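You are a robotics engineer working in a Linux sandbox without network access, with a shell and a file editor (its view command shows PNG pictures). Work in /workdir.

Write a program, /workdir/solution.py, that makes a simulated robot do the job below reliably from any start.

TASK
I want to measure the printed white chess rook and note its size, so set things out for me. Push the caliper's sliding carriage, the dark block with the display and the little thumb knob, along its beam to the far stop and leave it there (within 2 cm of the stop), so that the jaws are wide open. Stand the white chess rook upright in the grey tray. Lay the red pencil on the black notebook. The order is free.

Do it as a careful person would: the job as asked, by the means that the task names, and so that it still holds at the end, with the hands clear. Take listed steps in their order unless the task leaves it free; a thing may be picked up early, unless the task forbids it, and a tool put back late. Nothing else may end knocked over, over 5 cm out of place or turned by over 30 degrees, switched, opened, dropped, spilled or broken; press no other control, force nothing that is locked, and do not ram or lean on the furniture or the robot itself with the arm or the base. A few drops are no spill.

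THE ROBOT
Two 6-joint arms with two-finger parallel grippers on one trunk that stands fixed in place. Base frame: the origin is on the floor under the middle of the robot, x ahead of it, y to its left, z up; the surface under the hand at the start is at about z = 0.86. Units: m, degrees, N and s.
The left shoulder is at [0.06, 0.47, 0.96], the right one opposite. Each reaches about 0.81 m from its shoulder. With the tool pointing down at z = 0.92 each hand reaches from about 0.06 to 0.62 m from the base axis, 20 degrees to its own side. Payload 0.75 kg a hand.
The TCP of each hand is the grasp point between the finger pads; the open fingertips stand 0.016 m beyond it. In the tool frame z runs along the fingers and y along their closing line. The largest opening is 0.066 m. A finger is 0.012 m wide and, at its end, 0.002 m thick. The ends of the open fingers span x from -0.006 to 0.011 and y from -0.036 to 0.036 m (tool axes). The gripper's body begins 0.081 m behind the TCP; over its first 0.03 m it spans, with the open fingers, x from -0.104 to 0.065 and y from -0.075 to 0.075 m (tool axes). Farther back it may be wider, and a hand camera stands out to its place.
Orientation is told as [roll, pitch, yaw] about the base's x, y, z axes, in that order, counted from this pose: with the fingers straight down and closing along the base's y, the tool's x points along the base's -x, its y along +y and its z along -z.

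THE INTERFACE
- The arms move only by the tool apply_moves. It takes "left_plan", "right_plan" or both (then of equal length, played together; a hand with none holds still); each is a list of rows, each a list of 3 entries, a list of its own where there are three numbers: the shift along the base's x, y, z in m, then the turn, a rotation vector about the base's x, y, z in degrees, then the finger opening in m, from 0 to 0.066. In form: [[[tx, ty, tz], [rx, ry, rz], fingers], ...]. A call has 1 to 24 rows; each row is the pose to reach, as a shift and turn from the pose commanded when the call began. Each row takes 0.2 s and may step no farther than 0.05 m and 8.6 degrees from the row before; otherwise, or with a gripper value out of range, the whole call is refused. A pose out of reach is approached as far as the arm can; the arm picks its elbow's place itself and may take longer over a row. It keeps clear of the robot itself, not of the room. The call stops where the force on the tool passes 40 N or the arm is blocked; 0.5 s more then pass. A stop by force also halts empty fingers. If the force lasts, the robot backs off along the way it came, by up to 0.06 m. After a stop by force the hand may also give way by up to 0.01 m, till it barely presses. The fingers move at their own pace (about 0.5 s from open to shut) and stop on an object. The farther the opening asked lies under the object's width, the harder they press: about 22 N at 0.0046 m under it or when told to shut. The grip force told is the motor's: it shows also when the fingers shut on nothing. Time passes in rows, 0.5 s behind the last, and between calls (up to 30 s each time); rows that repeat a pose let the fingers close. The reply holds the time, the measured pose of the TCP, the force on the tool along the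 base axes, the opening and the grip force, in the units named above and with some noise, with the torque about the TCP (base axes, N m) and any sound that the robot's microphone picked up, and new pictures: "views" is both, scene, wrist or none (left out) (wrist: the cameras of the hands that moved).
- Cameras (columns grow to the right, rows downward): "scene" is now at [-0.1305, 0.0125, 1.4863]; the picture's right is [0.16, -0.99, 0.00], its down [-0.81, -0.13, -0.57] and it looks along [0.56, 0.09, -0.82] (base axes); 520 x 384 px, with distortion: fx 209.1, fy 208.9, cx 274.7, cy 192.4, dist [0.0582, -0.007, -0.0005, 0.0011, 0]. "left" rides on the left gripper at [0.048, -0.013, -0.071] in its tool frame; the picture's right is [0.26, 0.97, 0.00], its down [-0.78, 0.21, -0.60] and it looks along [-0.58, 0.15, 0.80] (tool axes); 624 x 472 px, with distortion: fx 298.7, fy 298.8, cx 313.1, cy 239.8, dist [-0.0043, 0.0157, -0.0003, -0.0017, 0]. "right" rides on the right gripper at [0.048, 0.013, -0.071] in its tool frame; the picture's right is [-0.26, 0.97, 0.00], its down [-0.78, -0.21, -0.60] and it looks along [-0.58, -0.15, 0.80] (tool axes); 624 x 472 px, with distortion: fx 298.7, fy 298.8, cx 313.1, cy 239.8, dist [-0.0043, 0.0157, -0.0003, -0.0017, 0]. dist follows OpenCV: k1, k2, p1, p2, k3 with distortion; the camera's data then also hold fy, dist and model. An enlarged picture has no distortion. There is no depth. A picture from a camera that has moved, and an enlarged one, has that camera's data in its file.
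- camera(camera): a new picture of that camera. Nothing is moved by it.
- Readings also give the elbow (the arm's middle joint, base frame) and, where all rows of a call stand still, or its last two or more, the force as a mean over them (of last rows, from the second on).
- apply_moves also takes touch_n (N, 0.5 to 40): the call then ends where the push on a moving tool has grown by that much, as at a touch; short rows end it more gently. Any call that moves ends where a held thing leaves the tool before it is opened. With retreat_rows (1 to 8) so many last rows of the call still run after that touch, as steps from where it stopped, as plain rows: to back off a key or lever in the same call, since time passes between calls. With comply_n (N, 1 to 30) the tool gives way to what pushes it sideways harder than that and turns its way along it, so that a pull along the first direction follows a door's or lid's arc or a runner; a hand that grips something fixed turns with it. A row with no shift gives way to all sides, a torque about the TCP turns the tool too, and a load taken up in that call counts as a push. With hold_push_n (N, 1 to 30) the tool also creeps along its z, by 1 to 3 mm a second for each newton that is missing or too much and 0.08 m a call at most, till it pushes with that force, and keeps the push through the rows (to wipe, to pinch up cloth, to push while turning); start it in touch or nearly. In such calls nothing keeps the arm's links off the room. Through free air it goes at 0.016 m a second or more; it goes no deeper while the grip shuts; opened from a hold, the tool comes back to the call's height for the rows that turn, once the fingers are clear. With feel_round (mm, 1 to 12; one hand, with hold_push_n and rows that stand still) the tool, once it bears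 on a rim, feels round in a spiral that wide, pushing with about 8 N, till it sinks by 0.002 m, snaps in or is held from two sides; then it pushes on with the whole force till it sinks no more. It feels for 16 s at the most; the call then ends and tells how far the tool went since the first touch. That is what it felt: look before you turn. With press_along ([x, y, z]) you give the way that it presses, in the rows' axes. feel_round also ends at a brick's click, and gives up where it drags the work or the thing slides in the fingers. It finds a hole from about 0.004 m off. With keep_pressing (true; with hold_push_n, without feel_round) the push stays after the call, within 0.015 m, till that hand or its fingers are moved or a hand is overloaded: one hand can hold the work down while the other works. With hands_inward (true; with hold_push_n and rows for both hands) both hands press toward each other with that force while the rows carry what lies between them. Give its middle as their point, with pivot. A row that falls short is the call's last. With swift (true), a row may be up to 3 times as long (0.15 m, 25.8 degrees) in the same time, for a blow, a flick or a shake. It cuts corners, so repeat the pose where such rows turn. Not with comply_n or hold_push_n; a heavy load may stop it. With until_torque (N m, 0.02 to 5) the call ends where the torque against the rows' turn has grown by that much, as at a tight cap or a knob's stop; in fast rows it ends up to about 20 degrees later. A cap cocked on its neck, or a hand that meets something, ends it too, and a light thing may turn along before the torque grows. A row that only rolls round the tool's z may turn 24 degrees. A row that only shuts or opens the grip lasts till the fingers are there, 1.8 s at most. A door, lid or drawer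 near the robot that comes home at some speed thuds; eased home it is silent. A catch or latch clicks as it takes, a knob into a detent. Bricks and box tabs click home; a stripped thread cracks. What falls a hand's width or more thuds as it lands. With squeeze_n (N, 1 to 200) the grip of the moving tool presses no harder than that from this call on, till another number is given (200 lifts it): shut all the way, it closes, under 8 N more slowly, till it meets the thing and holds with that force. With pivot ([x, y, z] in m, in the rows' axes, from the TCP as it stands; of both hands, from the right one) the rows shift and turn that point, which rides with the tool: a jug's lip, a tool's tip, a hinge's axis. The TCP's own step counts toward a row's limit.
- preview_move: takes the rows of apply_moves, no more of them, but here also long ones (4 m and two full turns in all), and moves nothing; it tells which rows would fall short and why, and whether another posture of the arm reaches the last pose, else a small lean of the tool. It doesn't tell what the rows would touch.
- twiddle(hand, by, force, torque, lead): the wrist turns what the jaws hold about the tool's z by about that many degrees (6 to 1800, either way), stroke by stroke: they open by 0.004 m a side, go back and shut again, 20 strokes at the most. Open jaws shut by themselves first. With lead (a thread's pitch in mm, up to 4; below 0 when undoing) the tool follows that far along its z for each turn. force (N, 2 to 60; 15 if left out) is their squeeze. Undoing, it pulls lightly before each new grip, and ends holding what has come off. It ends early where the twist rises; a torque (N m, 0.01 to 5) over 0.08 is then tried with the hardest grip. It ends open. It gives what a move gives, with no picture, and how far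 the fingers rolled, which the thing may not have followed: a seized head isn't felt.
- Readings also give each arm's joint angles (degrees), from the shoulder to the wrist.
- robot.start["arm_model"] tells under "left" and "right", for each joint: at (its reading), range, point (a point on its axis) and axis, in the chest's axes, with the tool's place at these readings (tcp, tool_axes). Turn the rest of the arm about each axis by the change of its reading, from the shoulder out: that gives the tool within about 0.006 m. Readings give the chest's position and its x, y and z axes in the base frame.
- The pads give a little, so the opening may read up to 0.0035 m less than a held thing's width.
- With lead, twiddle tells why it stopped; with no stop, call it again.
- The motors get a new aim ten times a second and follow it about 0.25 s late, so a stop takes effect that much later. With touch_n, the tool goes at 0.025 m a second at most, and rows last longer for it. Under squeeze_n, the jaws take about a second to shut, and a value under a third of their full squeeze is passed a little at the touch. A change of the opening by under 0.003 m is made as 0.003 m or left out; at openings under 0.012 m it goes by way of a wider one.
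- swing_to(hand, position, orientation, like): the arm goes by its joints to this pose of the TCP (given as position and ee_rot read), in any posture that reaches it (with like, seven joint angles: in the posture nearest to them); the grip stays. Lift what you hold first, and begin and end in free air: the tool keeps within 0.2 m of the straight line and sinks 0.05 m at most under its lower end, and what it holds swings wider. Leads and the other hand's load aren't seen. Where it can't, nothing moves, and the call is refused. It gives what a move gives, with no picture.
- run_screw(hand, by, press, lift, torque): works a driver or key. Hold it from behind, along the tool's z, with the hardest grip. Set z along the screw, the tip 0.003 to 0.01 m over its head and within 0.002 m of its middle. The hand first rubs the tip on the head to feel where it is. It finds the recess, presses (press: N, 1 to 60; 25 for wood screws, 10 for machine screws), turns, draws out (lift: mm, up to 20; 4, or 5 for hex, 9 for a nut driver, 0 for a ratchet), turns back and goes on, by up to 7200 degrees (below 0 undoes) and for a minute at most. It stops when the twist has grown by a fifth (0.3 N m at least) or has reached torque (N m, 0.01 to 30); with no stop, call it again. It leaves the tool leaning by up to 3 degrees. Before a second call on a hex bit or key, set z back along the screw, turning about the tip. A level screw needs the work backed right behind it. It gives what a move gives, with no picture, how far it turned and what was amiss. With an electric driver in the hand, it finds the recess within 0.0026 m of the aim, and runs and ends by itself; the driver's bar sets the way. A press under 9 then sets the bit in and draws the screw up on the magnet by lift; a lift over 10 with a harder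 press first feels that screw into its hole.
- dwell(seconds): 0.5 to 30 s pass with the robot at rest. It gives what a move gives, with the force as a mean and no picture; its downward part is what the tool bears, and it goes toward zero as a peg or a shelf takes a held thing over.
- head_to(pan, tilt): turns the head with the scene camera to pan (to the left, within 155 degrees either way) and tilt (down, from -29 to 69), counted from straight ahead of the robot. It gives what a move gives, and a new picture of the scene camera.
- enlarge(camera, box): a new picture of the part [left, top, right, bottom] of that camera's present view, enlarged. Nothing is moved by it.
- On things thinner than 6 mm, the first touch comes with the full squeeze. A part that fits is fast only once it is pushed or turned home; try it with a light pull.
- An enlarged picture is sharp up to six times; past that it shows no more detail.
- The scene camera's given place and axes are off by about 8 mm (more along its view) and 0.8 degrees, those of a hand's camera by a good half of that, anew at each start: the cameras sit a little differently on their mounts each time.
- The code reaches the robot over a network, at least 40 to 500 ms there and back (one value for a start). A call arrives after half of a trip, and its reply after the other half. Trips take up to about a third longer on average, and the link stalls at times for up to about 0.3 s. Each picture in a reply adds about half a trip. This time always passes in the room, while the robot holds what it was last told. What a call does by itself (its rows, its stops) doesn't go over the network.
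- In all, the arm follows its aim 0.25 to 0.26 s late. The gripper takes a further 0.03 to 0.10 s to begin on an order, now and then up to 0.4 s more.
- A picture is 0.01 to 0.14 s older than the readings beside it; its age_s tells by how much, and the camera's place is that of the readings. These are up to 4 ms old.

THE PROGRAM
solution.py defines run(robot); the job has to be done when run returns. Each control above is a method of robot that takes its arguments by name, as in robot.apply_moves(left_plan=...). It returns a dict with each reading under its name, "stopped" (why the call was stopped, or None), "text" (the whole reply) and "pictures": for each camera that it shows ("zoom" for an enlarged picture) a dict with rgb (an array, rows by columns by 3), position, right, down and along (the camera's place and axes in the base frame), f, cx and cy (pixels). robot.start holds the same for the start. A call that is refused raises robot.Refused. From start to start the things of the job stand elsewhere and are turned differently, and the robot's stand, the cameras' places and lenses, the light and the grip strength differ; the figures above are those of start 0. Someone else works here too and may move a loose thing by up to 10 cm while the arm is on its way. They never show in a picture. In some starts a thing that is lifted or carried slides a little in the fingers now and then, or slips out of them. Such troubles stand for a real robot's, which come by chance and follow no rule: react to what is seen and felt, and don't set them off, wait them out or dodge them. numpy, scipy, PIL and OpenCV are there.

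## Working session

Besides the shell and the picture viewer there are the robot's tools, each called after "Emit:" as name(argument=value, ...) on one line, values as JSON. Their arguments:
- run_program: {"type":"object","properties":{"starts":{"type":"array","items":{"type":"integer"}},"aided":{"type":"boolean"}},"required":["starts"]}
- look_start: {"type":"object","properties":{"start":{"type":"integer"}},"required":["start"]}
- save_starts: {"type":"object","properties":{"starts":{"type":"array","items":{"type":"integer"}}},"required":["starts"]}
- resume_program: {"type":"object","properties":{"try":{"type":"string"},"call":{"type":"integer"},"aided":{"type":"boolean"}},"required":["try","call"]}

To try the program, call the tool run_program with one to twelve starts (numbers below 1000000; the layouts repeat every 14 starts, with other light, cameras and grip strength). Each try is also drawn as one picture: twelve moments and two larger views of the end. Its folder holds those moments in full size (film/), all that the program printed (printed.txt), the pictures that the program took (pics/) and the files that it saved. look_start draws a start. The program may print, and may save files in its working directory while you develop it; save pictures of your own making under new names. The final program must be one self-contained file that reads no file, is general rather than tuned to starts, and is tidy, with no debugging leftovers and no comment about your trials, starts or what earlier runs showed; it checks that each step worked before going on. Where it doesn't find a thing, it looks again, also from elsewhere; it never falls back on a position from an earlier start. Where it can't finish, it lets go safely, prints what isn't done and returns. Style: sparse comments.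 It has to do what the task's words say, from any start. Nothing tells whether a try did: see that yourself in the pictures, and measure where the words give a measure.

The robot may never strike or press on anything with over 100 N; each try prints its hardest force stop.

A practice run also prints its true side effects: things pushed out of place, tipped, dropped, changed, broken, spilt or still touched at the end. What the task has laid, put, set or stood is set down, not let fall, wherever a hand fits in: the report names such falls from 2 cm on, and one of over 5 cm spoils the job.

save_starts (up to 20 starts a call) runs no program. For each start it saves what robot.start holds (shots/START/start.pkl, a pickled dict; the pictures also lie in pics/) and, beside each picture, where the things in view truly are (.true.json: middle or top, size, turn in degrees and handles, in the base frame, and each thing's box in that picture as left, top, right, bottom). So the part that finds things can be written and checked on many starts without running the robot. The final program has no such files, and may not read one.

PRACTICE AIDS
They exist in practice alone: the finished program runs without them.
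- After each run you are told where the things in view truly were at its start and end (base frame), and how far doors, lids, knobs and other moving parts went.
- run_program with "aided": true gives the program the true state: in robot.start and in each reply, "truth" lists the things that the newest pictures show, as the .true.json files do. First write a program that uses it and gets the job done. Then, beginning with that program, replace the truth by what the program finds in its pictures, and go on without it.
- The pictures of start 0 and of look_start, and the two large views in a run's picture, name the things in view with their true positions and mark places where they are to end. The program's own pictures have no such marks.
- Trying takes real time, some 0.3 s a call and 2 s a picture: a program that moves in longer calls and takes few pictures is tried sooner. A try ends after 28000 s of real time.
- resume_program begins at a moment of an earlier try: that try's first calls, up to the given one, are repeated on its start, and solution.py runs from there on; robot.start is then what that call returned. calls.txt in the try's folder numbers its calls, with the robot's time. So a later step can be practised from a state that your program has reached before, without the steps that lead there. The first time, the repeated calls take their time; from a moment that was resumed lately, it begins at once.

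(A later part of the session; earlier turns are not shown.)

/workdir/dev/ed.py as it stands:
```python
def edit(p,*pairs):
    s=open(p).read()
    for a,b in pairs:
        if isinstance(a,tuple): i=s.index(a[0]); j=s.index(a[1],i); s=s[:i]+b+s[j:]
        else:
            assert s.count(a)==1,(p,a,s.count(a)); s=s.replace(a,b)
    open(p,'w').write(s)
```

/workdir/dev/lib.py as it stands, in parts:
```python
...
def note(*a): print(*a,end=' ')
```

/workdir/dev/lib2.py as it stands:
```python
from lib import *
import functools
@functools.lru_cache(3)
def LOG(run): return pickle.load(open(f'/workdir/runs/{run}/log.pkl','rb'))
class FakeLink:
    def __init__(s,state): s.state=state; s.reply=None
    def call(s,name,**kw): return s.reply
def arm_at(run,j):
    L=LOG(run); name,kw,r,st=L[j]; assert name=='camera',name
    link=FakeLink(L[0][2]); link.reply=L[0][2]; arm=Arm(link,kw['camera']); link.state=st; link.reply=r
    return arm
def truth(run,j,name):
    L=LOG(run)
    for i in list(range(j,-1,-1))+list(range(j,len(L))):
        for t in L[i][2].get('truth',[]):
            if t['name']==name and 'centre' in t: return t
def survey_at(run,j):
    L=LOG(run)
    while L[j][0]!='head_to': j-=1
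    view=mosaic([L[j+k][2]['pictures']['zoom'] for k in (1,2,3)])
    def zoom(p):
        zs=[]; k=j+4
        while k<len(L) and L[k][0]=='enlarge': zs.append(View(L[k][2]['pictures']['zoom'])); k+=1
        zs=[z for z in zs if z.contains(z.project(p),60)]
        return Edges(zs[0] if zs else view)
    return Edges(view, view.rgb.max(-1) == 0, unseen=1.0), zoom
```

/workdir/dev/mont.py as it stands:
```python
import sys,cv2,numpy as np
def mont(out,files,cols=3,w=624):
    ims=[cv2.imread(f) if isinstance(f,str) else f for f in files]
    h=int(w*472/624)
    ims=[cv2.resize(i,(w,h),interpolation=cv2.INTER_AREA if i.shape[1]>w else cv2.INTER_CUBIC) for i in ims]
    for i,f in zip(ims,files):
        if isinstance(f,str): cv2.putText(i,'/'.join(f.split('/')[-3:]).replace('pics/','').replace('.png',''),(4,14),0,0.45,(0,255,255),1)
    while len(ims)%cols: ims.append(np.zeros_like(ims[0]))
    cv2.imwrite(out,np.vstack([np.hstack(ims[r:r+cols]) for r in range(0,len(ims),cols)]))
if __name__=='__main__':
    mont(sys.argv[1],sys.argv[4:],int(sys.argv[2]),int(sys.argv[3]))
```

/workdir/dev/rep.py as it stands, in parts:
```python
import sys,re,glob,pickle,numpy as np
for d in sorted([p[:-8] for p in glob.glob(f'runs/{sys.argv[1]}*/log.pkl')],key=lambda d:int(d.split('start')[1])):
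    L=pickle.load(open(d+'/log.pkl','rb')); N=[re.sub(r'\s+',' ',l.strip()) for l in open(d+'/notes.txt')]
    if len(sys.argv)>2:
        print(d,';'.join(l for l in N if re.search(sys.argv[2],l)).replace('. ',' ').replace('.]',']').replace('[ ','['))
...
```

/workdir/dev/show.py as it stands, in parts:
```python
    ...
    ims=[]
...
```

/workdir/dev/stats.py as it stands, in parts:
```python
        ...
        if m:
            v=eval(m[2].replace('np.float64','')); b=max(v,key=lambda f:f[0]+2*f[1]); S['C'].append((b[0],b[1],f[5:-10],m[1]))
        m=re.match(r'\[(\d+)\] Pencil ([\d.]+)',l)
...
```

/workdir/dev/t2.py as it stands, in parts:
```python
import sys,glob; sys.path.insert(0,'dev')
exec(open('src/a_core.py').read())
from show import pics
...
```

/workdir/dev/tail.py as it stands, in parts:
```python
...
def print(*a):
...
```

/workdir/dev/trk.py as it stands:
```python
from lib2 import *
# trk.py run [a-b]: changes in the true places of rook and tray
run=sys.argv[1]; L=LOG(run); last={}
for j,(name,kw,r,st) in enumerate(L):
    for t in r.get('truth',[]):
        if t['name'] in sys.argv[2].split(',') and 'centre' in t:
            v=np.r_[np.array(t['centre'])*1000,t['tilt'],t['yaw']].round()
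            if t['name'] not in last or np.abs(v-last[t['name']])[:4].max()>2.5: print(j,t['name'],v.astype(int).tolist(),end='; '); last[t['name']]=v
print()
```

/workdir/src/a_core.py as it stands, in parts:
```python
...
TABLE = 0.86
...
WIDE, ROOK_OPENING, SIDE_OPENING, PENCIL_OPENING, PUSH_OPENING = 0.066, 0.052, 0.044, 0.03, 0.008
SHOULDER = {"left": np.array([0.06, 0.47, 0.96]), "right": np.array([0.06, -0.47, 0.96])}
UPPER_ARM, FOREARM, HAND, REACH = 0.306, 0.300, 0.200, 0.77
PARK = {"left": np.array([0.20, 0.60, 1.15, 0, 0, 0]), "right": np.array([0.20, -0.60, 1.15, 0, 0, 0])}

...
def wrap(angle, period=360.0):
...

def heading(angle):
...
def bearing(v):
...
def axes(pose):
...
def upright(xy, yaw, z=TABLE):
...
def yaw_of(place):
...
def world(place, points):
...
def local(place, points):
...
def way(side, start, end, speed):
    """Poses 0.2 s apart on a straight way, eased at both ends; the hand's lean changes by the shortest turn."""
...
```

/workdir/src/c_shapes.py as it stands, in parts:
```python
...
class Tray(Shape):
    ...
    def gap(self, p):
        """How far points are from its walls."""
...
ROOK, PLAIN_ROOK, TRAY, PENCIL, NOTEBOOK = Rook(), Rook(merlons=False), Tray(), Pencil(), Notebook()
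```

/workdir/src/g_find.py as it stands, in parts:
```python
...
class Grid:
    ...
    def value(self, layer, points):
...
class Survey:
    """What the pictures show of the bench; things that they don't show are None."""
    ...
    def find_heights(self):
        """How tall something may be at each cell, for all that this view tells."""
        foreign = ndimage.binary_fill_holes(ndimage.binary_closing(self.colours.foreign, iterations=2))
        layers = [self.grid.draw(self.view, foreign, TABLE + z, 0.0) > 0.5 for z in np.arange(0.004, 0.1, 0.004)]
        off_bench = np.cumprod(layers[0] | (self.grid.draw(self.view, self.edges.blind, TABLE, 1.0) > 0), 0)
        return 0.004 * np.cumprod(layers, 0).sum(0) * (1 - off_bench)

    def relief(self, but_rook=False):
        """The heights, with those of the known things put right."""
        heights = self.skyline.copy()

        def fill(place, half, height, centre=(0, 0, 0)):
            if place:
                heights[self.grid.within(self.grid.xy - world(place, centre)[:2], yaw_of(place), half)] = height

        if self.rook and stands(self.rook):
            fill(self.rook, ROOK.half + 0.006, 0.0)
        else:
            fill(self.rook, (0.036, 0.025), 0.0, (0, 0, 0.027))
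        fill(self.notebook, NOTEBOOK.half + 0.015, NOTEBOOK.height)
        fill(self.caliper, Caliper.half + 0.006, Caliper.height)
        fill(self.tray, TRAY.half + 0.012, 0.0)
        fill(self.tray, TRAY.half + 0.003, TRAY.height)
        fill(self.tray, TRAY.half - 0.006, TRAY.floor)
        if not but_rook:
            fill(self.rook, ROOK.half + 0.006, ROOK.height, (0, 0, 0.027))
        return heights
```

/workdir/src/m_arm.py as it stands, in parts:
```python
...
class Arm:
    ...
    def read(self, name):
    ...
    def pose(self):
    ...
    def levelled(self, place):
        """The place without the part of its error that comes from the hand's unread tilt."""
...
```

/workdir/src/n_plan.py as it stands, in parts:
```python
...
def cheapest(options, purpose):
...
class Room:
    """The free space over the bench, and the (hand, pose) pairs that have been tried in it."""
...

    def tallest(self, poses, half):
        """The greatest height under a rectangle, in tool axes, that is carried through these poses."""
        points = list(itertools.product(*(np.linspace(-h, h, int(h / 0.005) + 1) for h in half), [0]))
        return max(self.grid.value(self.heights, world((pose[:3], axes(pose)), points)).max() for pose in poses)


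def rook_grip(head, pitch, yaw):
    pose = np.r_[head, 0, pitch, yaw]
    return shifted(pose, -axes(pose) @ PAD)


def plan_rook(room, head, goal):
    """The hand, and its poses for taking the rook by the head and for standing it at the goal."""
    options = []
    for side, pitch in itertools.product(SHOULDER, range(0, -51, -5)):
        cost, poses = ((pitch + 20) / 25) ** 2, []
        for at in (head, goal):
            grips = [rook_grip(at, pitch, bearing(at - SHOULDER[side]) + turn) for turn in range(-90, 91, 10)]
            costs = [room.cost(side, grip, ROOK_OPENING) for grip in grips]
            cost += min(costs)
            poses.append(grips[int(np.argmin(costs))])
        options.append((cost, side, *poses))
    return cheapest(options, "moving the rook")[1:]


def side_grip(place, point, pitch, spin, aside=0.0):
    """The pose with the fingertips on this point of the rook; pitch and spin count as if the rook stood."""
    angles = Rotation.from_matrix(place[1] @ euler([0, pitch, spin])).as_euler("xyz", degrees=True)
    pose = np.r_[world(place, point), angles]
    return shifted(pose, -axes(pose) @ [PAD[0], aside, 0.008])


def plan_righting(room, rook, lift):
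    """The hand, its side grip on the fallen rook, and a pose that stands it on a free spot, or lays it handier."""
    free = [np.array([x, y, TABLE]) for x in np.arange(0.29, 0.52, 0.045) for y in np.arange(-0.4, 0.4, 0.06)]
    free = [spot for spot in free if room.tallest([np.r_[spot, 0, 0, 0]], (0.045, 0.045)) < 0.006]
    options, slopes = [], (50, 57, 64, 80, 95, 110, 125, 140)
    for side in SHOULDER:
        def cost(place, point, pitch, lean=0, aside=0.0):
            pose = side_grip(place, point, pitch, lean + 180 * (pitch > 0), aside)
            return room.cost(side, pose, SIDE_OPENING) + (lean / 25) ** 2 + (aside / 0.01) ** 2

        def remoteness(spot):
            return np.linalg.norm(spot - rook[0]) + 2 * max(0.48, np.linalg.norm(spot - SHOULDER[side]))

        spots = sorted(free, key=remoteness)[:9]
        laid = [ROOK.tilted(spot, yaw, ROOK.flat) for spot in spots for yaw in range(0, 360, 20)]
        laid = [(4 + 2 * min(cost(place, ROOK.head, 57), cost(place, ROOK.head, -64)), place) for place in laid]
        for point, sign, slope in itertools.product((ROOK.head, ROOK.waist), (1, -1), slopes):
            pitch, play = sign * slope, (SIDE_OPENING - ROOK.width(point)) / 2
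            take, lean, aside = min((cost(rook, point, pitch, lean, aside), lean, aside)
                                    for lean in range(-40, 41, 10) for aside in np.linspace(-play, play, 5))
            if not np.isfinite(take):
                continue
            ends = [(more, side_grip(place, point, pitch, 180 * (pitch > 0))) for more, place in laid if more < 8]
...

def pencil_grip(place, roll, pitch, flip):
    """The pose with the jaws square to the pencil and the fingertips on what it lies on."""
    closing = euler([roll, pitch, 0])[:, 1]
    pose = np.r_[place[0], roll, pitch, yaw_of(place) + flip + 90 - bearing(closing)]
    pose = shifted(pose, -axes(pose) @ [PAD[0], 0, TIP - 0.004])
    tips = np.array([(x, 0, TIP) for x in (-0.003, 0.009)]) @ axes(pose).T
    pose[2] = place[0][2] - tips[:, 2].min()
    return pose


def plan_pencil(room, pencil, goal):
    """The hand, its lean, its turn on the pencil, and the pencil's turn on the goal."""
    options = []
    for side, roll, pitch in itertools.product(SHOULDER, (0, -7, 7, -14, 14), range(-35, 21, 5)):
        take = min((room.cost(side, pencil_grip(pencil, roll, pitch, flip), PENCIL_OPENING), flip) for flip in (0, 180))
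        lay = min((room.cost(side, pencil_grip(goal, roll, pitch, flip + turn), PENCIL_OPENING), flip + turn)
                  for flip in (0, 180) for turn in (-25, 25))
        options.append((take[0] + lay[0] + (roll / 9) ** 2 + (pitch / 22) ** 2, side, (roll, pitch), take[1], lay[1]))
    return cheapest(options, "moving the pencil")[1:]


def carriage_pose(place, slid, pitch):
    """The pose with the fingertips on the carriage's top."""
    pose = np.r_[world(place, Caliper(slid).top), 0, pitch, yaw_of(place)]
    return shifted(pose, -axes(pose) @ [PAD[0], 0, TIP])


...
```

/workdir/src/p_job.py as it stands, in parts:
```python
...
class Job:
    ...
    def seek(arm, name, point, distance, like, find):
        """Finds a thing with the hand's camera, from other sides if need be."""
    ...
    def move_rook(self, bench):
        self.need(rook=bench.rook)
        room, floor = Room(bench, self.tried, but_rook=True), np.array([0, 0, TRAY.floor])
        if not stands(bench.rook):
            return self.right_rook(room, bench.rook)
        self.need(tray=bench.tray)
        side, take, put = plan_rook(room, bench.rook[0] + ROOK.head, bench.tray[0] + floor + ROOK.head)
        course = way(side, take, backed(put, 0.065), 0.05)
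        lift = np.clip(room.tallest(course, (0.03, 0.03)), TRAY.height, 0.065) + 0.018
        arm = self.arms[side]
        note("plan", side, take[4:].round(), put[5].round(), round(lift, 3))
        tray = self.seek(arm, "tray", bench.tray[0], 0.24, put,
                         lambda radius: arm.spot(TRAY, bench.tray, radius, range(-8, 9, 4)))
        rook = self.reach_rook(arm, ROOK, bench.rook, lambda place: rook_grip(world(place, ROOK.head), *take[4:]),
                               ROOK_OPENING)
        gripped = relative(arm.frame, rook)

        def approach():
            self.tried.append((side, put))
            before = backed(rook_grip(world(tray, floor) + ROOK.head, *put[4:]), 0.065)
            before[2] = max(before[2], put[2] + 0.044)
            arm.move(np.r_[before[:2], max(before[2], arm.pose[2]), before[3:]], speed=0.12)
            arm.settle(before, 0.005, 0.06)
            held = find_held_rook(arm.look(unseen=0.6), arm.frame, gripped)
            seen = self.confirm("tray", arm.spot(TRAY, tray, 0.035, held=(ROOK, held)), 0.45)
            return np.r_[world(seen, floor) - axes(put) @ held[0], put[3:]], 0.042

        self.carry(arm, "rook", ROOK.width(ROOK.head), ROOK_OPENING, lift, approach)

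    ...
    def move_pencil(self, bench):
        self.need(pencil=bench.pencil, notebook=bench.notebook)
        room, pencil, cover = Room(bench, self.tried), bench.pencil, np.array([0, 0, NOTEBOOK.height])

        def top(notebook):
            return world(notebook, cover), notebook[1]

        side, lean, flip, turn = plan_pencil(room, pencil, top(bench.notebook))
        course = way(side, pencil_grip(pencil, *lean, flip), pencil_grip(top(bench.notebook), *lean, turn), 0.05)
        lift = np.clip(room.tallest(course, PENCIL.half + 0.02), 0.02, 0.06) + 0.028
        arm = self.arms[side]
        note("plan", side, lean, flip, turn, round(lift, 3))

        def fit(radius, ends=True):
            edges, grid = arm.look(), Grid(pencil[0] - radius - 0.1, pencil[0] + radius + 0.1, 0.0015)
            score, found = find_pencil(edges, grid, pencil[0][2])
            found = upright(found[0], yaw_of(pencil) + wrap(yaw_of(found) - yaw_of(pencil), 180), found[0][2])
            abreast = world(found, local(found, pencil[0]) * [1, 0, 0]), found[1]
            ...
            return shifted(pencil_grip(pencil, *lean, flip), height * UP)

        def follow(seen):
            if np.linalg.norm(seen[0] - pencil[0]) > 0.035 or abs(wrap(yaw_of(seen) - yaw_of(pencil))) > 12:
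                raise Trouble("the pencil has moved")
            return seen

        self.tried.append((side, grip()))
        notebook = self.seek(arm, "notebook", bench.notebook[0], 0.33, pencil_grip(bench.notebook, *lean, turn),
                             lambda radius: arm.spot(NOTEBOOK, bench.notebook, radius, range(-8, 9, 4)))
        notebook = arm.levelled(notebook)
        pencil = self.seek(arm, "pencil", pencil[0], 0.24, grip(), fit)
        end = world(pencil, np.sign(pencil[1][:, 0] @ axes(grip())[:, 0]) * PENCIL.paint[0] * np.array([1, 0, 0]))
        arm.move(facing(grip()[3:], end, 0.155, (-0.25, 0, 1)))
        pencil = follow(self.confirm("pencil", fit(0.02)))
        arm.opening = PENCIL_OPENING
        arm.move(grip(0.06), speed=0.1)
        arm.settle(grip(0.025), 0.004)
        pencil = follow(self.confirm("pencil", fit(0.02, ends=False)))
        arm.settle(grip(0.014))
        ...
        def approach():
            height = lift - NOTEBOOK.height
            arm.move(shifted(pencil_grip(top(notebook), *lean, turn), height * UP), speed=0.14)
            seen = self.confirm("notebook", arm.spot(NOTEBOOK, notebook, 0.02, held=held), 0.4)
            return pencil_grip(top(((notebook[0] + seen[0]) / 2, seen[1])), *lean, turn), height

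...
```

```bash
cd /workdir
rm -rf /tmp/src_025; cp -r src /tmp/src_025; python3 - <<'E'
exec(open('dev/ed.py').read())
edit('src/g_find.py',
('''        """How tall something may be at each cell, for all that this view tells."""''',
 '''        """How tall something may be at each cell, for all that this view tells; below 0 off the bench."""'''),
('''        return 0.004 * np.cumprod(layers, 0).sum(0) * (1 - off_bench)''',
 '''        return np.where(off_bench, -0.01, 0.004 * np.cumprod(layers, 0).sum(0))'''))
edit('src/n_plan.py',
(('''    def tallest(self''','''def rook_grip('''),
'''    def under(self, place, half):
        points = list(itertools.product(*(np.linspace(-h, h, int(h / 0.005) + 1) for h in half), [0]))
        return self.grid.value(self.heights, world(place, points))

    def tallest(self, poses, half):
        """The greatest height under a rectangle, in tool axes, that is carried through these poses."""
        return max(self.under((pose[:3], axes(pose)), half).max() for pose in poses)

    def spots(self, half, yaws=(0,)):
        """The places on the bench where this rectangle is clear of everything, those between the arms first."""
        cells = itertools.product(np.arange(0.29, 0.52, 0.04), np.arange(-0.4, 0.41, 0.05), yaws)
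        places = [upright((x, y), yaw) for x, y, yaw in cells]
        return sorted((place for place in places if np.abs(self.under(place, half)).max() < 0.006),
                      key=lambda place: max(np.linalg.norm(place[0] - at) for at in SHOULDER.values()))


def plan_move(takes, puts, stops, purpose):
    """The cheapest (hold, take, put, spot); the spot is None unless the thing has to change hands there.

    takes and puts give a (cost, grip) for each way of holding; stops yields (spot, the same for that spot)."""
    def leg(first, second):
        return min((first[hold][0] + second[hold][0], hold) for hold in first)

    cost, hold = leg(takes, puts)
    options = [(cost, hold, takes[hold][1], puts[hold][1], None)]
    for spot, grips in stops if cost > DETOUR else ():
        cost, hold = leg(takes, grips)
        options.append((cost + leg(grips, puts)[0] + DETOUR, hold, takes[hold][1], grips[hold][1], spot))
    note("move", [round(o[0], 1) for o in options[:1]], round(min(o[0] for o in options), 1))
    return cheapest(options, purpose)[1:]


'''),
(('''def plan_rook(''','''def side_grip('''),
'''def plan_rook(room, rook, goal):
    """The hand and its pitch, its poses for taking the rook by the head and for standing it, and any spot between."""
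    def grips(place):
        head, best = place[0] + ROOK.head, {}
        for side, pitch in itertools.product(SHOULDER, range(0, -61, -5)):
            poses = [rook_grip(head, pitch, bearing(head - SHOULDER[side]) + turn) for turn in range(-90, 91, 10)]
            costs = [room.cost(side, pose, ROOK_OPENING) for pose in poses]
            best[side, pitch] = min(costs) + ((pitch + 20) / 25) ** 2 / 2, poses[int(np.argmin(costs))]
        return best

    stops = ((spot, grips(spot)) for spot in room.spots((0.04, 0.04))[:8])
    return plan_move(grips(rook), grips(goal), stops, "moving the rook")


'''),
('''    free = [np.array([x, y, TABLE]) for x in np.arange(0.29, 0.52, 0.045) for y in np.arange(-0.4, 0.4, 0.06)]
    free = [spot for spot in free if room.tallest([np.r_[spot, 0, 0, 0]], (0.045, 0.045)) < 0.006]
''','''    free = [spot[0] for spot in room.spots((0.045, 0.045))]
'''),
(('''def plan_pencil(''','''def carriage_pose('''),
'''def plan_pencil(room, pencil, goal):
    """The hand and its lean, its turns for taking and for laying the pencil, and any spot between."""
    def grips(place, turns=(0, 180)):
        best = {}
        for side, roll, pitch in itertools.product(SHOULDER, (0, -7, 7, -14, 14), range(-35, 21, 5)):
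            cost, turn = min((room.cost(side, pencil_grip(place, roll, pitch, t), PENCIL_OPENING), t) for t in turns)
            best[side, roll, pitch] = cost + ((roll / 9) ** 2 + (pitch / 22) ** 2) / 2, turn
        return best

    stops = ((spot, grips(spot)) for spot in room.spots(PENCIL.half + 0.022, range(0, 180, 30))[:12])
    return plan_move(grips(pencil), grips(goal, (-25, 25, 155, 205)), stops, "moving the pencil")


'''))
edit('src/a_core.py',
('''PARK = {''','''DETOUR = 3.0  # the cost of setting a thing down on the way
PARK = {'''))
edit('src/p_job.py',
('''        side, take, put = plan_rook(room, bench.rook[0] + ROOK.head, bench.tray[0] + floor + ROOK.head)
''','''        (side, _), take, put, spot = plan_rook(room, bench.rook, (world(bench.tray, floor), bench.tray[1]))
'''),
('''        tray = self.seek(arm, "tray", bench.tray[0], 0.24, put,
                         lambda radius: arm.spot(TRAY, bench.tray, radius, range(-8, 9, 4)))
''','''        if not spot:
            tray = self.seek(arm, "tray", bench.tray[0], 0.24, put,
                             lambda radius: arm.spot(TRAY, bench.tray, radius, range(-8, 9, 4)))
'''),
('''            self.tried.append((side, put))
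''','''            self.tried.append((side, put))
            if spot:
                return put, lift
'''),
('''        side, lean, flip, turn = plan_pencil(room, pencil, top(bench.notebook))
        course = way(side, pencil_grip(pencil, *lean, flip), pencil_grip(top(bench.notebook), *lean, turn), 0.05)
''','''        (side, *lean), flip, turn, spot = plan_pencil(room, pencil, top(bench.notebook))
        put = pencil_grip(spot or top(bench.notebook), *lean, turn)
        course = way(side, pencil_grip(pencil, *lean, flip), put, 0.05)
'''),
('''        notebook = self.seek(arm, "notebook", bench.notebook[0], 0.33, pencil_grip(bench.notebook, *lean, turn),
                             lambda radius: arm.spot(NOTEBOOK, bench.notebook, radius, range(-8, 9, 4)))
        notebook = arm.levelled(notebook)
''','''        if not spot:
            find = partial(arm.spot, NOTEBOOK, bench.notebook, turns=range(-8, 9, 4))
            notebook = arm.levelled(self.seek(arm, "notebook", bench.notebook[0], 0.33, put, find))
'''),
('''            height = lift - NOTEBOOK.height
''','''            if spot:
                return put, lift
            height = lift - NOTEBOOK.height
'''))
E
dev/build.sh dev; head -30 dev/lib.py; ls runs/*/log.pkl | awk -F/ '{print $2}' | grep -E '^(014|019|023|011)' | tr '\n' ' '
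```

```text
1485 solution.py
import sys,glob,pickle,time,os; sys.path.insert(0,'/workdir/dev')
for f in sorted(glob.glob('/workdir/src/*.py')): exec(compile(open(f).read(),f,'exec'))
from show import pics
from mont import mont
RUNS=sorted(r.split('/')[-1] for r in glob.glob('/workdir/runs/00[67]_*'))
def draw(E,shape,place,crop=None,k=2,txt='',extra=()):
    px,n=E.trace(shape.outline(E.view,place),place)
    c=(px.min(0)+px.max(0))/2; w=crop or max(20,(px.max(0)-px.min(0)).max()*0.65); k=k*100/w
    M=np.array([[k,0,-k*(c[0]-w*1.32)],[0,k,-k*(c[1]-w)]])
    im=E.view.rgb[...,::-1].copy(); im[E.blind]=im[E.blind]//2+np.array([90,0,0],np.uint8)
    im=cv2.warpAffine(im,M,(int(2.64*w*k),int(2*w*k)),flags=cv2.INTER_CUBIC)
    for sh,pl in ((shape,place),)+tuple(extra):
        px,n=E.trace(sh.outline(E.view,pl),pl)
        for p in px@M[:,:2].T+M[:,2]: cv2.circle(im,(int(p[0]*8),int(p[1]*8)),8,(0,255,0) if sh is shape else (255,255,0),-1,cv2.LINE_AA,3)
    cv2.putText(im,txt,(3,18),0,0.6,(0,255,255),2)
    return im
def tilt(R): return np.degrees(np.arccos(np.clip(R[2,2],-1,1)))
def note(*a): print(*a,end=' ')
011_start2 011_start29 011_start31 011_start33 011_start34 011_start35 011_start37 011_start38 011_start39 011_start40 014_start16 014_start30 014_start41 014_start42 014_start43 014_start45 014_start46 014_start50 019_start58 019_start63 019_start64 019_start65 019_start69 019_start76 023_start70 023_start71 023_start72 023_start73 023_start78 023_start81 
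```

```bash
cd /workdir && cat > dev/t33.py <<'E'
from lib2 import *
import lib, copy
LAST=[]
lib.note=lambda *a: LAST.append(a)
np.set_printoptions(suppress=True,linewidth=200)
R={0:'023_start70',1:'023_start71',2:'023_start72',3:'023_start73',4:'014_start46',5:'011_start33',6:'019_start76',7:'019_start63',8:'023_start78',9:'019_start65',10:'011_start38',11:'023_start81',12:'011_start40',13:'019_start69'}
for k in map(int,sys.argv[1:]):
    run=R[k]; L=LOG(run); js=[j for j,l in enumerate(L) if l[0]=='head_to']
    S0=Survey(*survey_at(run,js[1])); rng=np.random.default_rng(k); out=[]
    if not S0.complete: print(k,'incomplete'); continue
    for what in('rook','pencil'):
        res=[]; t0=time.time(); base=getattr(S0,what)
        free=Room(S0,[],but_rook=True)
        for d,a in [(0,0)]+[(d,a) for d in(.06,.1) for a in range(0,360,45)]:
            S=copy.copy(S0); p=upright(base[0]+d*heading(a),yaw_of(base)+(rng.uniform(-25,25) if d else 0))
            if d and (free.under(p,(.015,.015) if what=='rook' else (.08,.004)).max()>.011 or free.under(p,(.006,.006)).min()<0 or (np.abs(local(S.tray,p[0])[:2])<TRAY.half+.015).all()): continue
            setattr(S,what,p); room=Room(S,[],but_rook=what=='rook')
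            try:
                if what=='rook': r=plan_rook(room,p,(world(S.tray,[0,0,TRAY.floor]),S.tray[1]))
                else: r=plan_pencil(room,p,(world(S.notebook,[0,0,NOTEBOOK.height]),S.notebook[1]))
            except Trouble: r=None
            m=[x for x in LAST if x[0]=='move'][-1]
            res.append((d,a,m[1][0],m[2],r))
        out.append(f"{what[0]} {res[0][2]} n={len(res)} max={max(x[3] for x in res)} "+' '.join(f"[{x[0]}@{x[1]} {x[2]}->{x[3]}"+(f" {x[4][0][0][0]}{x[4][0][-1]}]" if x[4] else ' FAIL]') for x in res if not x[4] or x[4][3])+f" {(time.time()-t0)/len(res):.1f}s")
    print(k,' | '.join(out),flush=True)
E
(python3 dev/t33.py 0 1 2 3 4 5 6 > /tmp/a.txt 2>&1 &  python3 dev/t33.py 7 8 9 10 11 12 13 > /tmp/b.txt 2>&1; wait); cat /tmp/a.txt /tmp/b.txt | cut -c1-420
```

```text
0 r 0.2 n=9 max=1.8  0.4s | p 0.2 n=10 max=0.3  0.3s
1 r 1.9 n=11 max=11.9 [0.1@0 inf->11.9 r-60] 0.5s | p 0.0 n=13 max=inf [0.1@45 inf->inf FAIL] 0.5s
2 r 1.8 n=13 max=6.5 [0.06@270 10.9->4.7 r-20] [0.1@0 inf->6.5 r-45] 0.6s | p 0.4 n=12 max=4.4  0.5s
3 r 0.0 n=12 max=2.0  0.4s | p 0.1 n=12 max=1.4  0.4s
4 r 0.4 n=8 max=0.9  0.4s | p 0.1 n=9 max=6.0  0.5s
5 r 0.6 n=11 max=3.2  0.5s | p 0.2 n=14 max=1.3  0.4s
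6 r 0.2 n=5 max=1.0  0.4s | p 0.0 n=7 max=1.8  0.3s
7 r 0.2 n=12 max=1.1  0.4s | p 0.1 n=10 max=9.1  0.6s
8 r 2.1 n=10 max=2.1  0.4s | p 0.3 n=11 max=4.4  0.5s
9 r 0.9 n=11 max=2.0  0.4s | p 0.1 n=10 max=0.8  0.4s
10 r 1.1 n=10 max=3.0 [0.06@225 3.1->3.0 r-20] [0.06@270 3.1->3.0 r-20] [0.1@270 3.0->3.0 r-20] 1.2s | p 0.9 n=7 max=2.7  0.4s
11 r 0.8 n=12 max=1.3  0.4s | p 0.3 n=15 max=20.6  0.8s
12 r 0.8 n=9 max=1.9  0.4s | p 1.0 n=11 max=28.3  0.7s
13 r 1.5 n=11 max=6.3  0.4s | p 0.0 n=12 max=0.8  0.3s
```

```bash
cd /workdir && cat > dev/t34.py <<'E'
from lib2 import *
import re
# displacements by the other person, with the moved thing's distance from the tray's walls
for d in sorted(glob.glob('/workdir/runs/0[012][0-9]_start*/log.pkl')):
    run=d.split('/')[-2]
    if run[:3] not in('006','007','011','014','015','016','019','023'): continue
    L=pickle.load(open(d,'rb')); L=L[1] if run[:3]<'008' else L
    last={}; tray=None
    for l in L:
        rep=l[3] if run[:3]<'008' else l[2]
        for t in rep.get('truth',[]):
            if t['name']=='parts tray' and 'centre' in t and tray is None: tray=upright(t['centre'],t['yaw'])
            if t['name'] in('pencil','chess rook') and 'centre' in t:
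                c=np.array(t['centre']); p=last.get(t['name']); z={'pencil':.8655,'chess rook':.8855}[t['name']]
                if p is not None and c[2]<z and p[0][2]<z and np.linalg.norm(c-p[0])>.02:
                    print(run[4:],t['name'][0],round(np.linalg.norm(c-p[0])*1000),'dir',round(bearing(c-p[0])),'turn',round(wrap(t['yaw']-p[1])),'tray gap',round(1000*TRAY.gap(local(tray,np.r_[c[:2],TABLE]))),end='; ')
                last[t['name']]=(c,t['yaw'])
E
python3 dev/t34.py; echo; sed -i 's/        out.append(f"{what\[0\]}/        for x in res:\n            if x[3]>4: print("  ",k,what,x[:4],"tray gap",x[5])\n        out.append(f"{what[0]}/; s/res.append((d,a,m\[1\]\[0\],m\[2\],r))/res.append((d,a,m[1][0],m[2],r,(1000*TRAY.gap(local(S.tray,world(p,[(-.08,0,0),(0,0,0),(.08,0,0)])))).round(),p[0][:2].round(2)))/; s/"tray gap",x\[5\]/"tray gap",x[5],x[6]/' dev/t33.py; (python3 dev/t33.py 1 2 4 7 > /tmp/a.txt 2>&1 &  python3 dev/t33.py 8 11 12 13 > /tmp/b.txt 2>&1; wait); cat /tmp/a.txt /tmp/b.txt | grep '^  ' | sed 's/np.float64//g'
```

```text
start2 p 75 dir 63 turn -1 tray gap 117; start19 p 68 dir -160 turn -8 tray gap 183; start26 p 82 dir -76 turn -9 tray gap 181; start27 p 61 dir -86 turn -1 tray gap 312; start29 c 33 dir -153 turn 0 tray gap 166; start31 c 62 dir 160 turn -1 tray gap 100; start31 c 38 dir 160 turn 1 tray gap 130; start34 c 56 dir -114 turn 2 tray gap 84; start35 p 57 dir 175 turn 0 tray gap 150; start38 c 69 dir -111 turn 2 tray gap 152; start42 p 84 dir -5 turn 2 tray gap 135; start51 p 58 dir 54 turn 0 tray gap 187; start73 c 68 dir 6 turn -11 tray gap 51; start73 c 23 dir 7 turn 1 tray gap 56; 
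   1 rook (0.1, 0, (inf), (11.9)) tray gap [219. 159. 146.] [ 0.66 -0.02]
   1 pencil (0.1, 45, (inf), (inf)) tray gap [69. 18. 60.] [0.42 0.13]
   2 rook (0.06, 270, (10.9), (4.7)) tray gap [195. 190. 184.] [ 0.53 -0.13]
   2 rook (0.1, 0, (inf), (6.5)) tray gap [108.  97.  86.] [ 0.63 -0.07]
   2 pencil (0.1, 0, (4.4), (4.4)) tray gap [93. 32. 30.] [0.54 0.05]
   4 pencil (0.06, 225, (6.0), (6.0)) tray gap [44. 16. 87.] [0.41 0.14]
   7 pencil (0.06, 270, (9.1), (9.1)) tray gap [ 12.  91. 169.] [0.43 0.12]
   8 pencil (0.1, 315, (4.4), (4.4)) tray gap [102.  55.  21.] [ 0.49 -0.05]
   11 pencil (0.06, 0, (4.5), (4.5)) tray gap [102. 179. 256.] [0.35 0.12]
   11 pencil (0.06, 45, (5.0), (5.0)) tray gap [107. 186. 265.] [0.33 0.16]
   11 pencil (0.06, 180, (20.6), (20.6)) tray gap [228. 295. 363.] [0.23 0.12]
   11 pencil (0.06, 225, (14.4), (14.4)) tray gap [209. 289. 368.] [0.25 0.08]
   11 pencil (0.1, 0, (7.1), (7.1)) tray gap [ 60. 140. 220.] [0.39 0.12]
   12 pencil (0.06, 180, (28.3), (28.3)) tray gap [182. 252. 322.] [0.25 0.16]
   12 pencil (0.1, 180, (5.5), (5.5)) tray gap [215. 292. 369.] [0.21 0.16]
   12 pencil (0.1, 225, (4.8), (4.8)) tray gap [182. 261. 341.] [0.24 0.09]
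   13 rook (0.1, 0, (6.3), (6.3)) tray gap [177.  97.  17.] [ 0.63 -0.01]
```

```bash
cd /workdir && python3 - <<'E'
exec(open('dev/ed.py').read())
edit('src/g_find.py',
('''        fill(self.notebook, NOTEBOOK.half + 0.015''','''        fill(self.pencil, PENCIL.half + 0.008, PENCIL.height)
        fill(self.notebook, NOTEBOOK.half + 0.015'''))
edit('src/n_plan.py',
('''def pencil_grip(place, roll, pitch, flip):
    """The pose with the jaws square to the pencil and the fingertips on what it lies on."""''',
'''def pencil_grip(place, roll, pitch, along, flip):
    """The pose with the jaws square to the pencil, `along` from its middle, and the fingertips on what it lies on."""'''),
('''    pose = np.r_[place[0], roll, pitch, yaw_of(place) + flip + 90 - bearing(closing)]
''','''    yaw = yaw_of(place) + flip
    pose = np.r_[place[0] + along * heading(yaw), roll, pitch, yaw + 90 - bearing(closing)]
'''),
('''    """The hand and its lean, its turns for taking and for laying the pencil, and any spot between."""''',
 '''    """The hand and its hold, its turns for taking and for laying the pencil, and any spot between."""
    holds = list(itertools.product((0, -7, 7, -14, 14), range(-35, 21, 5), (0, -0.03, 0.03)))
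'''),
('''        for side, roll, pitch in itertools.product(SHOULDER, (0, -7, 7, -14, 14), range(-35, 21, 5)):
            cost, turn = min((room.cost(side, pencil_grip(place, roll, pitch, t), PENCIL_OPENING), t) for t in turns)
            best[side, roll, pitch] = cost + ((roll / 9) ** 2 + (pitch / 22) ** 2) / 2, turn
''','''        for side, hold in itertools.product(SHOULDER, holds):
            cost, turn = min((room.cost(side, pencil_grip(place, *hold, t), PENCIL_OPENING), t) for t in turns)
            best[side, hold] = cost + np.sum(np.divide(hold, (9, 22, 0.02)) ** 2) / 2, turn
'''))
s=open('src/p_job.py').read().replace('(side, *lean), flip','(side, hold), flip').replace('*lean','*hold').replace('side, lean, flip','side, hold, flip')
open('src/p_job.py','w').write(s)
E
grep -n 'lean' src/p_job.py; sed -i "s/x\[4\]\[0\]\[-1\]/x[4][0][1]/" dev/t33.py; (python3 dev/t33.py 1 2 4 7 > /tmp/a.txt 2>&1 &  python3 dev/t33.py 8 11 12 > /tmp/b.txt 2>&1; wait); cat /tmp/a.txt /tmp/b.txt | grep -v '^  ' | cut -c1-260
cat > dev/relay.py <<'E'


# practice only: the first move of each thing goes by way of a spot; the pencil is held off its middle
_plan_move, _seen = plan_move, []
def plan_move(takes, puts, stops, purpose):
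    _seen.append(purpose)
    if "pencil" in purpose and _seen.count(purpose) > 1:
        takes = {k: (v[0] + 2.9 * (k[1][2] == 0), v[1]) for k, v in takes.items()}
    if _seen.count(purpose) == 1:
        takes = {k: (v[0] + (0 if k[0] == "right" else 50), v[1]) for k, v in takes.items()}
        puts = {k: (v[0] + (0 if k[0] == "left" else 50), v[1]) for k, v in puts.items()}
    return _plan_move(takes, puts, stops, purpose)
Job.caliper_open = staticmethod(lambda b: True)
E
dev/build.sh dev dev/relay.py
```

```text
1 r 1.9 n=11 max=11.9 [0.1@0 inf->11.9 r-60] 0.5s | p 0.2 n=14 max=2.5  1.0s
2 r 1.8 n=13 max=6.7 [0.06@270 10.9->4.6 r-20] [0.1@0 inf->6.7 r-45] 0.6s | p 0.6 n=14 max=4.8  1.4s
4 r 0.4 n=8 max=0.9  0.4s | p 0.3 n=12 max=2.6  1.0s
7 r 0.2 n=14 max=0.8  0.4s | p 0.3 n=12 max=6.8  1.5s
8 r 2.1 n=10 max=2.1  0.4s | p 0.5 n=13 max=4.7  1.3s
11 r 0.8 n=14 max=1.2  0.4s | p 0.4 n=15 max=8.4  1.8s
12 r 0.8 n=9 max=1.9  0.4s | p 0.4 n=14 max=28.3  2.1s
1502 solution.py
```

Emit:
run_program(starts=[114,85,92], aided=true)

```text
start 114: the program ran to its end; ended at 317 s after 161 calls; force stops 0; side effects: none; picture: runs/026_start114/film.png
truly, at the start (base frame, m): caliper slider middle [0.373, -0.259, 0.868], slid to 0.0 (shut 0.0, open 0.12); chess rook middle [0.519, -0.071, 0.884], turned -147.0 degrees; parts tray top [0.636, 0.074, 0.864], turned 158.0 degrees; pencil middle [0.429, 0.05, 0.864], turned 76.0 degrees; notebook middle [0.408, 0.282, 0.866], turned 114.0 degrees; caliper middle [0.39, -0.195, 0.862], turned 90.0 degrees; corner bracket middle [0.565, -0.18, 0.88], turned 106.0 degrees; chess pawn middle [0.615, -0.135, 0.882], turned -55.0 degrees; bearing drawer middle [0.444, -0.105, 0.715], slid to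 0.0 (shut 0.0, open 0.336); tinned lamp board middle [0.615, -0.25, 0.866], turned -86.0 degrees; parts tray middle [0.636, 0.074, 0.874], turned 158.0 degrees; pasted sensor board middle [0.615, -0.35, 0.866], turned -96.0 degrees; soldering iron middle [0.641, 0.2, 0.899], turned -90.0 degrees
truly, at the end (base frame, m): caliper slider middle [0.373, -0.259, 0.868], slid to 0.0 (shut 0.0, open 0.12); chess rook middle [0.633, 0.072, 0.888], turned -83.0 degrees; parts tray top [0.637, 0.073, 0.864], turned 158.0 degrees; pencil middle [0.404, 0.281, 0.877], turned 177.0 degrees; notebook middle [0.408, 0.282, 0.866], turned 114.0 degrees; mug middle [0.4, -0.682, 0.907], turned 90.0 degrees
truly, parts that move: caliper slider slides from 0 (shut) to 120 (open) mm: 0 at the start, 0 to 0 on the way, 0 at the end; bearing drawer slides from 0 (shut) to 336 (open) mm: 0 at the start, 0 to 0 on the way, 0 at the end; soldering station heat dial turns from 0 (shut) to 120 (open) degrees: 0 at the start, 0 to 0 on the way, 0 at the end; soldering station power switch turns from 0 (shut) to 44 (open) degrees: -0 at the start, -0 to -0 on the way, -0 at the end; reflow plate power switch turns from 0 (shut) to 44 (open) degrees: -0 at the start, -0 to -0 on the way, -0 at the end; nozzle drawer slides from 0 (shut) to 336 (open) mm: 0 at the start, 0 to 0 on the way, 0 at the end; hand tool drawer slides from 0 (shut) to 336 (open) mm: 0 at the start, 0 to 0 on the way, 0 at the end; circuit board drawer slides from 0 (shut) to 336 (open) mm: 0 at the start, 0 to 0 on the way, 0 at the end
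All done.

start 85: the program ran to its end; ended at 282 s after 158 calls; force stops 0; side effects: none; picture: runs/026_start85/film.png
truly, at the start (base frame, m): caliper slider middle [0.323, -0.209, 0.868], slid to 0.0 (shut 0.0, open 0.12); chess rook middle [0.545, -0.023, 0.884], turned 47.0 degrees; parts tray top [0.49, 0.173, 0.864], turned 1.0 degrees; pencil middle [0.34, 0.063, 0.864], turned -68.0 degrees; notebook middle [0.341, 0.45, 0.866], turned -140.0 degrees; caliper middle [0.34, -0.145, 0.862], turned 90.0 degrees; parts tray middle [0.49, 0.173, 0.874], turned 1.0 degrees; corner bracket middle [0.515, -0.13, 0.88], turned 106.0 degrees; chess pawn middle [0.565, -0.085, 0.882], turned -55.0 degrees; bearing drawer middle [0.394, -0.055, 0.715], slid to 0.0 (shut 0.0, open 0.336); tinned lamp board middle [0.565, -0.2, 0.866], turned -86.0 degrees; soldering iron middle [0.591, 0.25, 0.899], turned -90.0 degrees; kit cup middle [0.545, 0.42, 0.888], turned 90.0 degrees; soldering iron rest middle [0.625, 0.25, 0.883], turned -90.0 degrees; pasted sensor board middle [0.565, -0.3, 0.866], turned -96.0 degrees
truly, at the end (base frame, m): caliper slider middle [0.323, -0.209, 0.868], slid to 0.0 (shut 0.0, open 0.12); chess rook middle [0.49, 0.174, 0.888], turned 75.0 degrees; parts tray top [0.49, 0.173, 0.864], turned 1.0 degrees; pencil middle [0.333, 0.454, 0.877], turned -24.0 degrees; notebook middle [0.341, 0.45, 0.866], turned -140.0 degrees; mug middle [0.35, -0.632, 0.907], turned 90.0 degrees; screw cup middle [0.545, 0.63, 0.89], turned 90.0 degrees; nut cup middle [0.545, 0.53, 0.89], turned 90.0 degrees
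truly, parts that move: caliper slider slides from 0 (shut) to 120 (open) mm: 0 at the start, 0 to 0 on the way, 0 at the end; bearing drawer slides from 0 (shut) to 336 (open) mm: 0 at the start, 0 to 0 on the way, 0 at the end; soldering station heat dial turns from 0 (shut) to 120 (open) degrees: 0 at the start, 0 to 0 on the way, 0 at the end; soldering station power switch turns from 0 (shut) to 44 (open) degrees: -0 at the start, -0 to -0 on the way, -0 at the end; reflow plate power switch turns from 0 (shut) to 44 (open) degrees: -0 at the start, -0 to -0 on the way, -0 at the end; hand tool drawer slides from 0 (shut) to 336 (open) mm: 0 at the start, 0 to 0 on the way, 0 at the end
All done.

start 92: the program ran to its end; ended at 269 s after 152 calls; force stops 0; side effects: none; picture: runs/026_start92/film.png
truly, at the start (base frame, m): caliper slider middle [0.323, -0.309, 0.868], slid to 0.0 (shut 0.0, open 0.12); chess rook middle [0.457, -0.238, 0.884], turned 104.0 degrees; parts tray top [0.594, 0.004, 0.864], turned -44.0 degrees; pencil middle [0.439, 0.011, 0.864], turned 113.0 degrees; notebook middle [0.34, 0.382, 0.866], turned -135.0 degrees; caliper middle [0.34, -0.245, 0.862], turned 90.0 degrees; corner bracket middle [0.515, -0.23, 0.88], turned 106.0 degrees; chess pawn middle [0.565, -0.185, 0.882], turned -55.0 degrees; parts tray middle [0.594, 0.004, 0.874], turned -44.0 degrees; tinned lamp board middle [0.565, -0.3, 0.866], turned -86.0 degrees; soldering iron middle [0.591, 0.15, 0.899], turned -90.0 degrees; soldering iron rest middle [0.625, 0.15, 0.883], turned -90.0 degrees; kit cup middle [0.545, 0.32, 0.888], turned 90.0 degrees; pasted sensor board middle [0.565, -0.4, 0.866], turned -96.0 degrees;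 bearing drawer middle [0.394, -0.155, 0.715], slid to 0.0 (shut 0.0, open 0.336)
truly, at the end (base frame, m): caliper slider middle [0.323, -0.309, 0.868], slid to 0.0 (shut 0.0, open 0.12); chess rook middle [0.594, 0.005, 0.888], turned 143.0 degrees; parts tray top [0.594, 0.004, 0.864], turned -44.0 degrees; pencil middle [0.345, 0.384, 0.877], turned 160.0 degrees; notebook middle [0.341, 0.384, 0.866], turned -135.0 degrees; mug middle [0.35, -0.732, 0.907], turned 90.0 degrees; screw cup middle [0.545, 0.53, 0.89], turned 90.0 degrees
truly, parts that move: caliper slider slides from 0 (shut) to 120 (open) mm: 0 at the start, 0 to 0 on the way, 0 at the end; bearing drawer slides from 0 (shut) to 336 (open) mm: 0 at the start, 0 to 0 on the way, 0 at the end; reflow plate power switch turns from 0 (shut) to 44 (open) degrees: -0 at the start, -0 to -0 on the way, -0 at the end; soldering station heat dial turns from 0 (shut) to 120 (open) degrees: 0 at the start, 0 to 0 on the way, 0 at the end; soldering station power switch turns from 0 (shut) to 44 (open) degrees: -0 at the start, -0 to -0 on the way, -0 at the end; hand tool drawer slides from 0 (shut) to 336 (open) mm: 0 at the start, 0 to 0 on the way, 0 at the end
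All done.
```

```bash
cd /workdir; python3 dev/rep.py 026 '\] plan|\] move' | sed 's/np.float64//g' | cut -c1-420; python3 dev/trk.py 026_start114 'chess rook' | sed 's/chess rook //g' | cut -c1-330;  python3 dev/trk.py 026_start92 'pencil' | sed 's/pencil //g' | cut -c1-800; sed -n '/def move_rook/,/def right_rook/p' src/p_job.py
```

```text
runs/026_start85 [10] move [(52.0)] 4.2;[10] plan right [-45 22] 50.0 0.058;[48] move [(50.2)] 6.9;[48] plan right (-7, -20, 0) 0 0 0.048;[85] move [(0.1)] 0.1;[85] plan left [-25 -32] -33.0 0.058;[121] move [(3.3)] 3.3;[121] plan left (0, -15, -0.03) 180 205 0.082
runs/026_start92 [10] move [(52.9)] 5.0;[10] plan right [-15 11] 54.0 0.083;[42] move [(50.7)] 6.5;[42] plan right (-7, -30, 0) 0 0 0.082;[78] move [(1.9)] 1.9;[78] plan left [-45 -39] -41.0 0.058;[118] move [(2.5)] 2.5;[118] plan left (0, 0, 0.03) 180 205 0.048
runs/026_start114 [11] move [(51.9)] 4.3;[11] plan right [-20 31] 54.0 0.062;[43] move [(50.6)] 4.7;[43] plan right (0, -25, 0) 0 0 0.048;[82] move [(1.2)] 1.2;[82] plan left [-45 -70] -36.0 0.05;[125] move [(2.5)] 2.5;[125] plan left (0, 0, -0.03) 180 -25 0.048
0 [519, -71, 884, 0, -147]; 23 [519, -70, 937, 2, -146]; 24 [518, -69, 941, 2, -146]; 25 [518, -68, 945, 2, -146]; 26 [289, -148, 968, 3, -123]; 27 [285, -150, 944, 3, -123]; 28 [287, -149, 930, 2, -123]; 29 [287, -148, 898, 2, -123]; 30 [287, -148, 890, 2, -123]; 31 [288, -148, 885, 2, -123]; 102 [287, -146, 913, 2, -123]; 103 
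0 [439, 11, 864, 0, 113]; 56 [438, 11, 864, 20, 113]; 57 [438, 9, 917, 18, 112]; 58 [442, 13, 947, 15, 112]; 59 [291, 90, 946, 13, 90]; 60 [288, 91, 925, 14, 90]; 61 [289, 90, 898, 15, 91]; 62 [289, 86, 867, 14, 90]; 63 [290, 89, 871, 14, 90]; 64 [291, 94, 864, 14, 90]; 68 [292, 94, 864, 18, 90]; 133 [288, 99, 893, 20, 90]; 134 [290, 95, 911, 19, 90]; 135 [347, 380, 924, 19, 161]; 137 [346, 385, 919, 20, 160]; 138 [345, 384, 905, 21, 160]; 139 [346, 384, 887, 21, 160]; 140 [346, 384, 880, 20, 160]; 141 [346, 384, 877, 22, 160]; 145 [345, 384, 877, 0, 160]; 
    def move_rook(self, bench):
        self.need(rook=bench.rook)
        room, floor = Room(bench, self.tried, but_rook=True), np.array([0, 0, TRAY.floor])
        if not stands(bench.rook):
            return self.right_rook(room, bench.rook)
        self.need(tray=bench.tray)
        (side, _), take, put, spot = plan_rook(room, bench.rook, (world(bench.tray, floor), bench.tray[1]))
        course = way(side, take, backed(put, 0.065), 0.05)
        lift = np.clip(room.tallest(course, (0.03, 0.03)), TRAY.height, 0.065) + 0.018
        arm = self.arms[side]
        note("plan", side, take[4:].round(), put[5].round(), round(lift, 3))
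        if not spot:
            tray = self.seek(arm, "tray", bench.tray[0], 0.24, put,
                             lambda radius: arm.spot(TRAY, bench.tray, radius, range(-8, 9, 4)))
        rook = self.reach_rook(arm, ROOK, bench.rook, lambda place: rook_grip(world(place, ROOK.head), *take[4:]),
                               ROOK_OPENING)
        gripped = relative(arm.frame, rook)

        def approach():
            self.tried.append((side, put))
            if spot:
                return put, lift
            before = backed(rook_grip(world(tray, floor) + ROOK.head, *put[4:]), 0.065)
            before[2] = max(before[2], put[2] + 0.044)
            arm.move(np.r_[before[:2], max(before[2], arm.pose[2]), before[3:]], speed=0.12)
            arm.settle(before, 0.005, 0.06)
            held = find_held_rook(arm.look(unseen=0.6), arm.frame, gripped)
            seen = self.confirm("tray", arm.spot(TRAY, tray, 0.035, held=(ROOK, held)), 0.45)
            return np.r_[world(seen, floor) - axes(put) @ held[0], put[3:]], 0.042

        self.carry(arm, "rook", ROOK.width(ROOK.head), ROOK_OPENING, lift, approach)

    def right_rook(self, room, rook):
```

```bash
cd /workdir && python3 - <<'E'
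exec(open('dev/ed.py').read())
edit('src/n_plan.py',
(('''    def spots(self''','''def plan_move('''),
'''    def spots(self, near, sides, half, yaws=(0,)):
        """The places on the bench where this rectangle is clear of everything, the handiest for these arms first."""
        def remoteness(place):
            reach = max(np.linalg.norm(place[0] - SHOULDER[side]) for side in sides)
            return np.linalg.norm(place[0] - near[0]) + 2 * max(0.48, reach)

        cells = itertools.product(np.arange(0.29, 0.52, 0.04), np.arange(-0.4, 0.41, 0.05), yaws)
        places = [upright((x, y), yaw) for x, y, yaw in cells]
        return sorted((place for place in places if np.abs(self.under(place, half)).max() < 0.006), key=remoteness)


'''),
('room.spots((0.04, 0.04))[:8]','room.spots(rook, SHOULDER, (0.04, 0.04))[:10]'),
('room.spots(PENCIL.half + 0.022, range(0, 180, 30))[:12]','room.spots(pencil, SHOULDER, PENCIL.half + 0.022, range(0, 180, 30))[:12]'),
('''    free = [spot[0] for spot in room.spots((0.045, 0.045))]
''',''),
(('''        def remoteness(spot):''','''        laid = [ROOK'''),'''        spots = [spot[0] for spot in room.spots(rook, [side], (0.045, 0.045))[:9]]
'''))
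edit('src/p_job.py',
('''            tray = self.seek(arm, "tray", bench.tray[0], 0.24, put,
                             lambda radius: arm.spot(TRAY, bench.tray, radius, range(-8, 9, 4)))
''','''            find = partial(arm.spot, TRAY, bench.tray, turns=range(-8, 9, 4))
            tray = self.seek(arm, "tray", bench.tray[0], 0.24, put, find)
'''))
E
dev/build.sh; python3 dev/lint.py
cat > dev/steep.py <<'E'


# practice only: the first move of the rook is a relay with the steepest grip
_plan_move, _seen = plan_move, []
def plan_move(takes, puts, stops, purpose):
    _seen.append(purpose)
    if _seen.count(purpose) == 1:
        takes = {k: (v[0] + (0 if k == ("right", -60) else 50), v[1]) for k, v in takes.items()}
        puts = {k: (v[0] + (0 if k[0] == "left" else 50), v[1]) for k, v in puts.items()}
    return _plan_move(takes, puts, stops, purpose)
Job.caliper_open = Job.pencil_on_notebook = staticmethod(lambda b: True)
E
dev/build.sh dev dev/steep.py; python3 dev/t29.py 018_start57:45 | tail -1 | cut -c1-200
```

```text
1449 solution.py
unused local limbs ['eye']
unused import numpy
max len 120 False False
1499 solution.py
righting 5.7 left (array([0.   , 0.   , 0.026]), -140, 0, np.float64(0.0)) [  0.4    0.09   0.89  -0.28  39.97 179.77] [   0.37    0.2     0.88    0.    -44.7  -100.  ] gap 0.0126 4
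```

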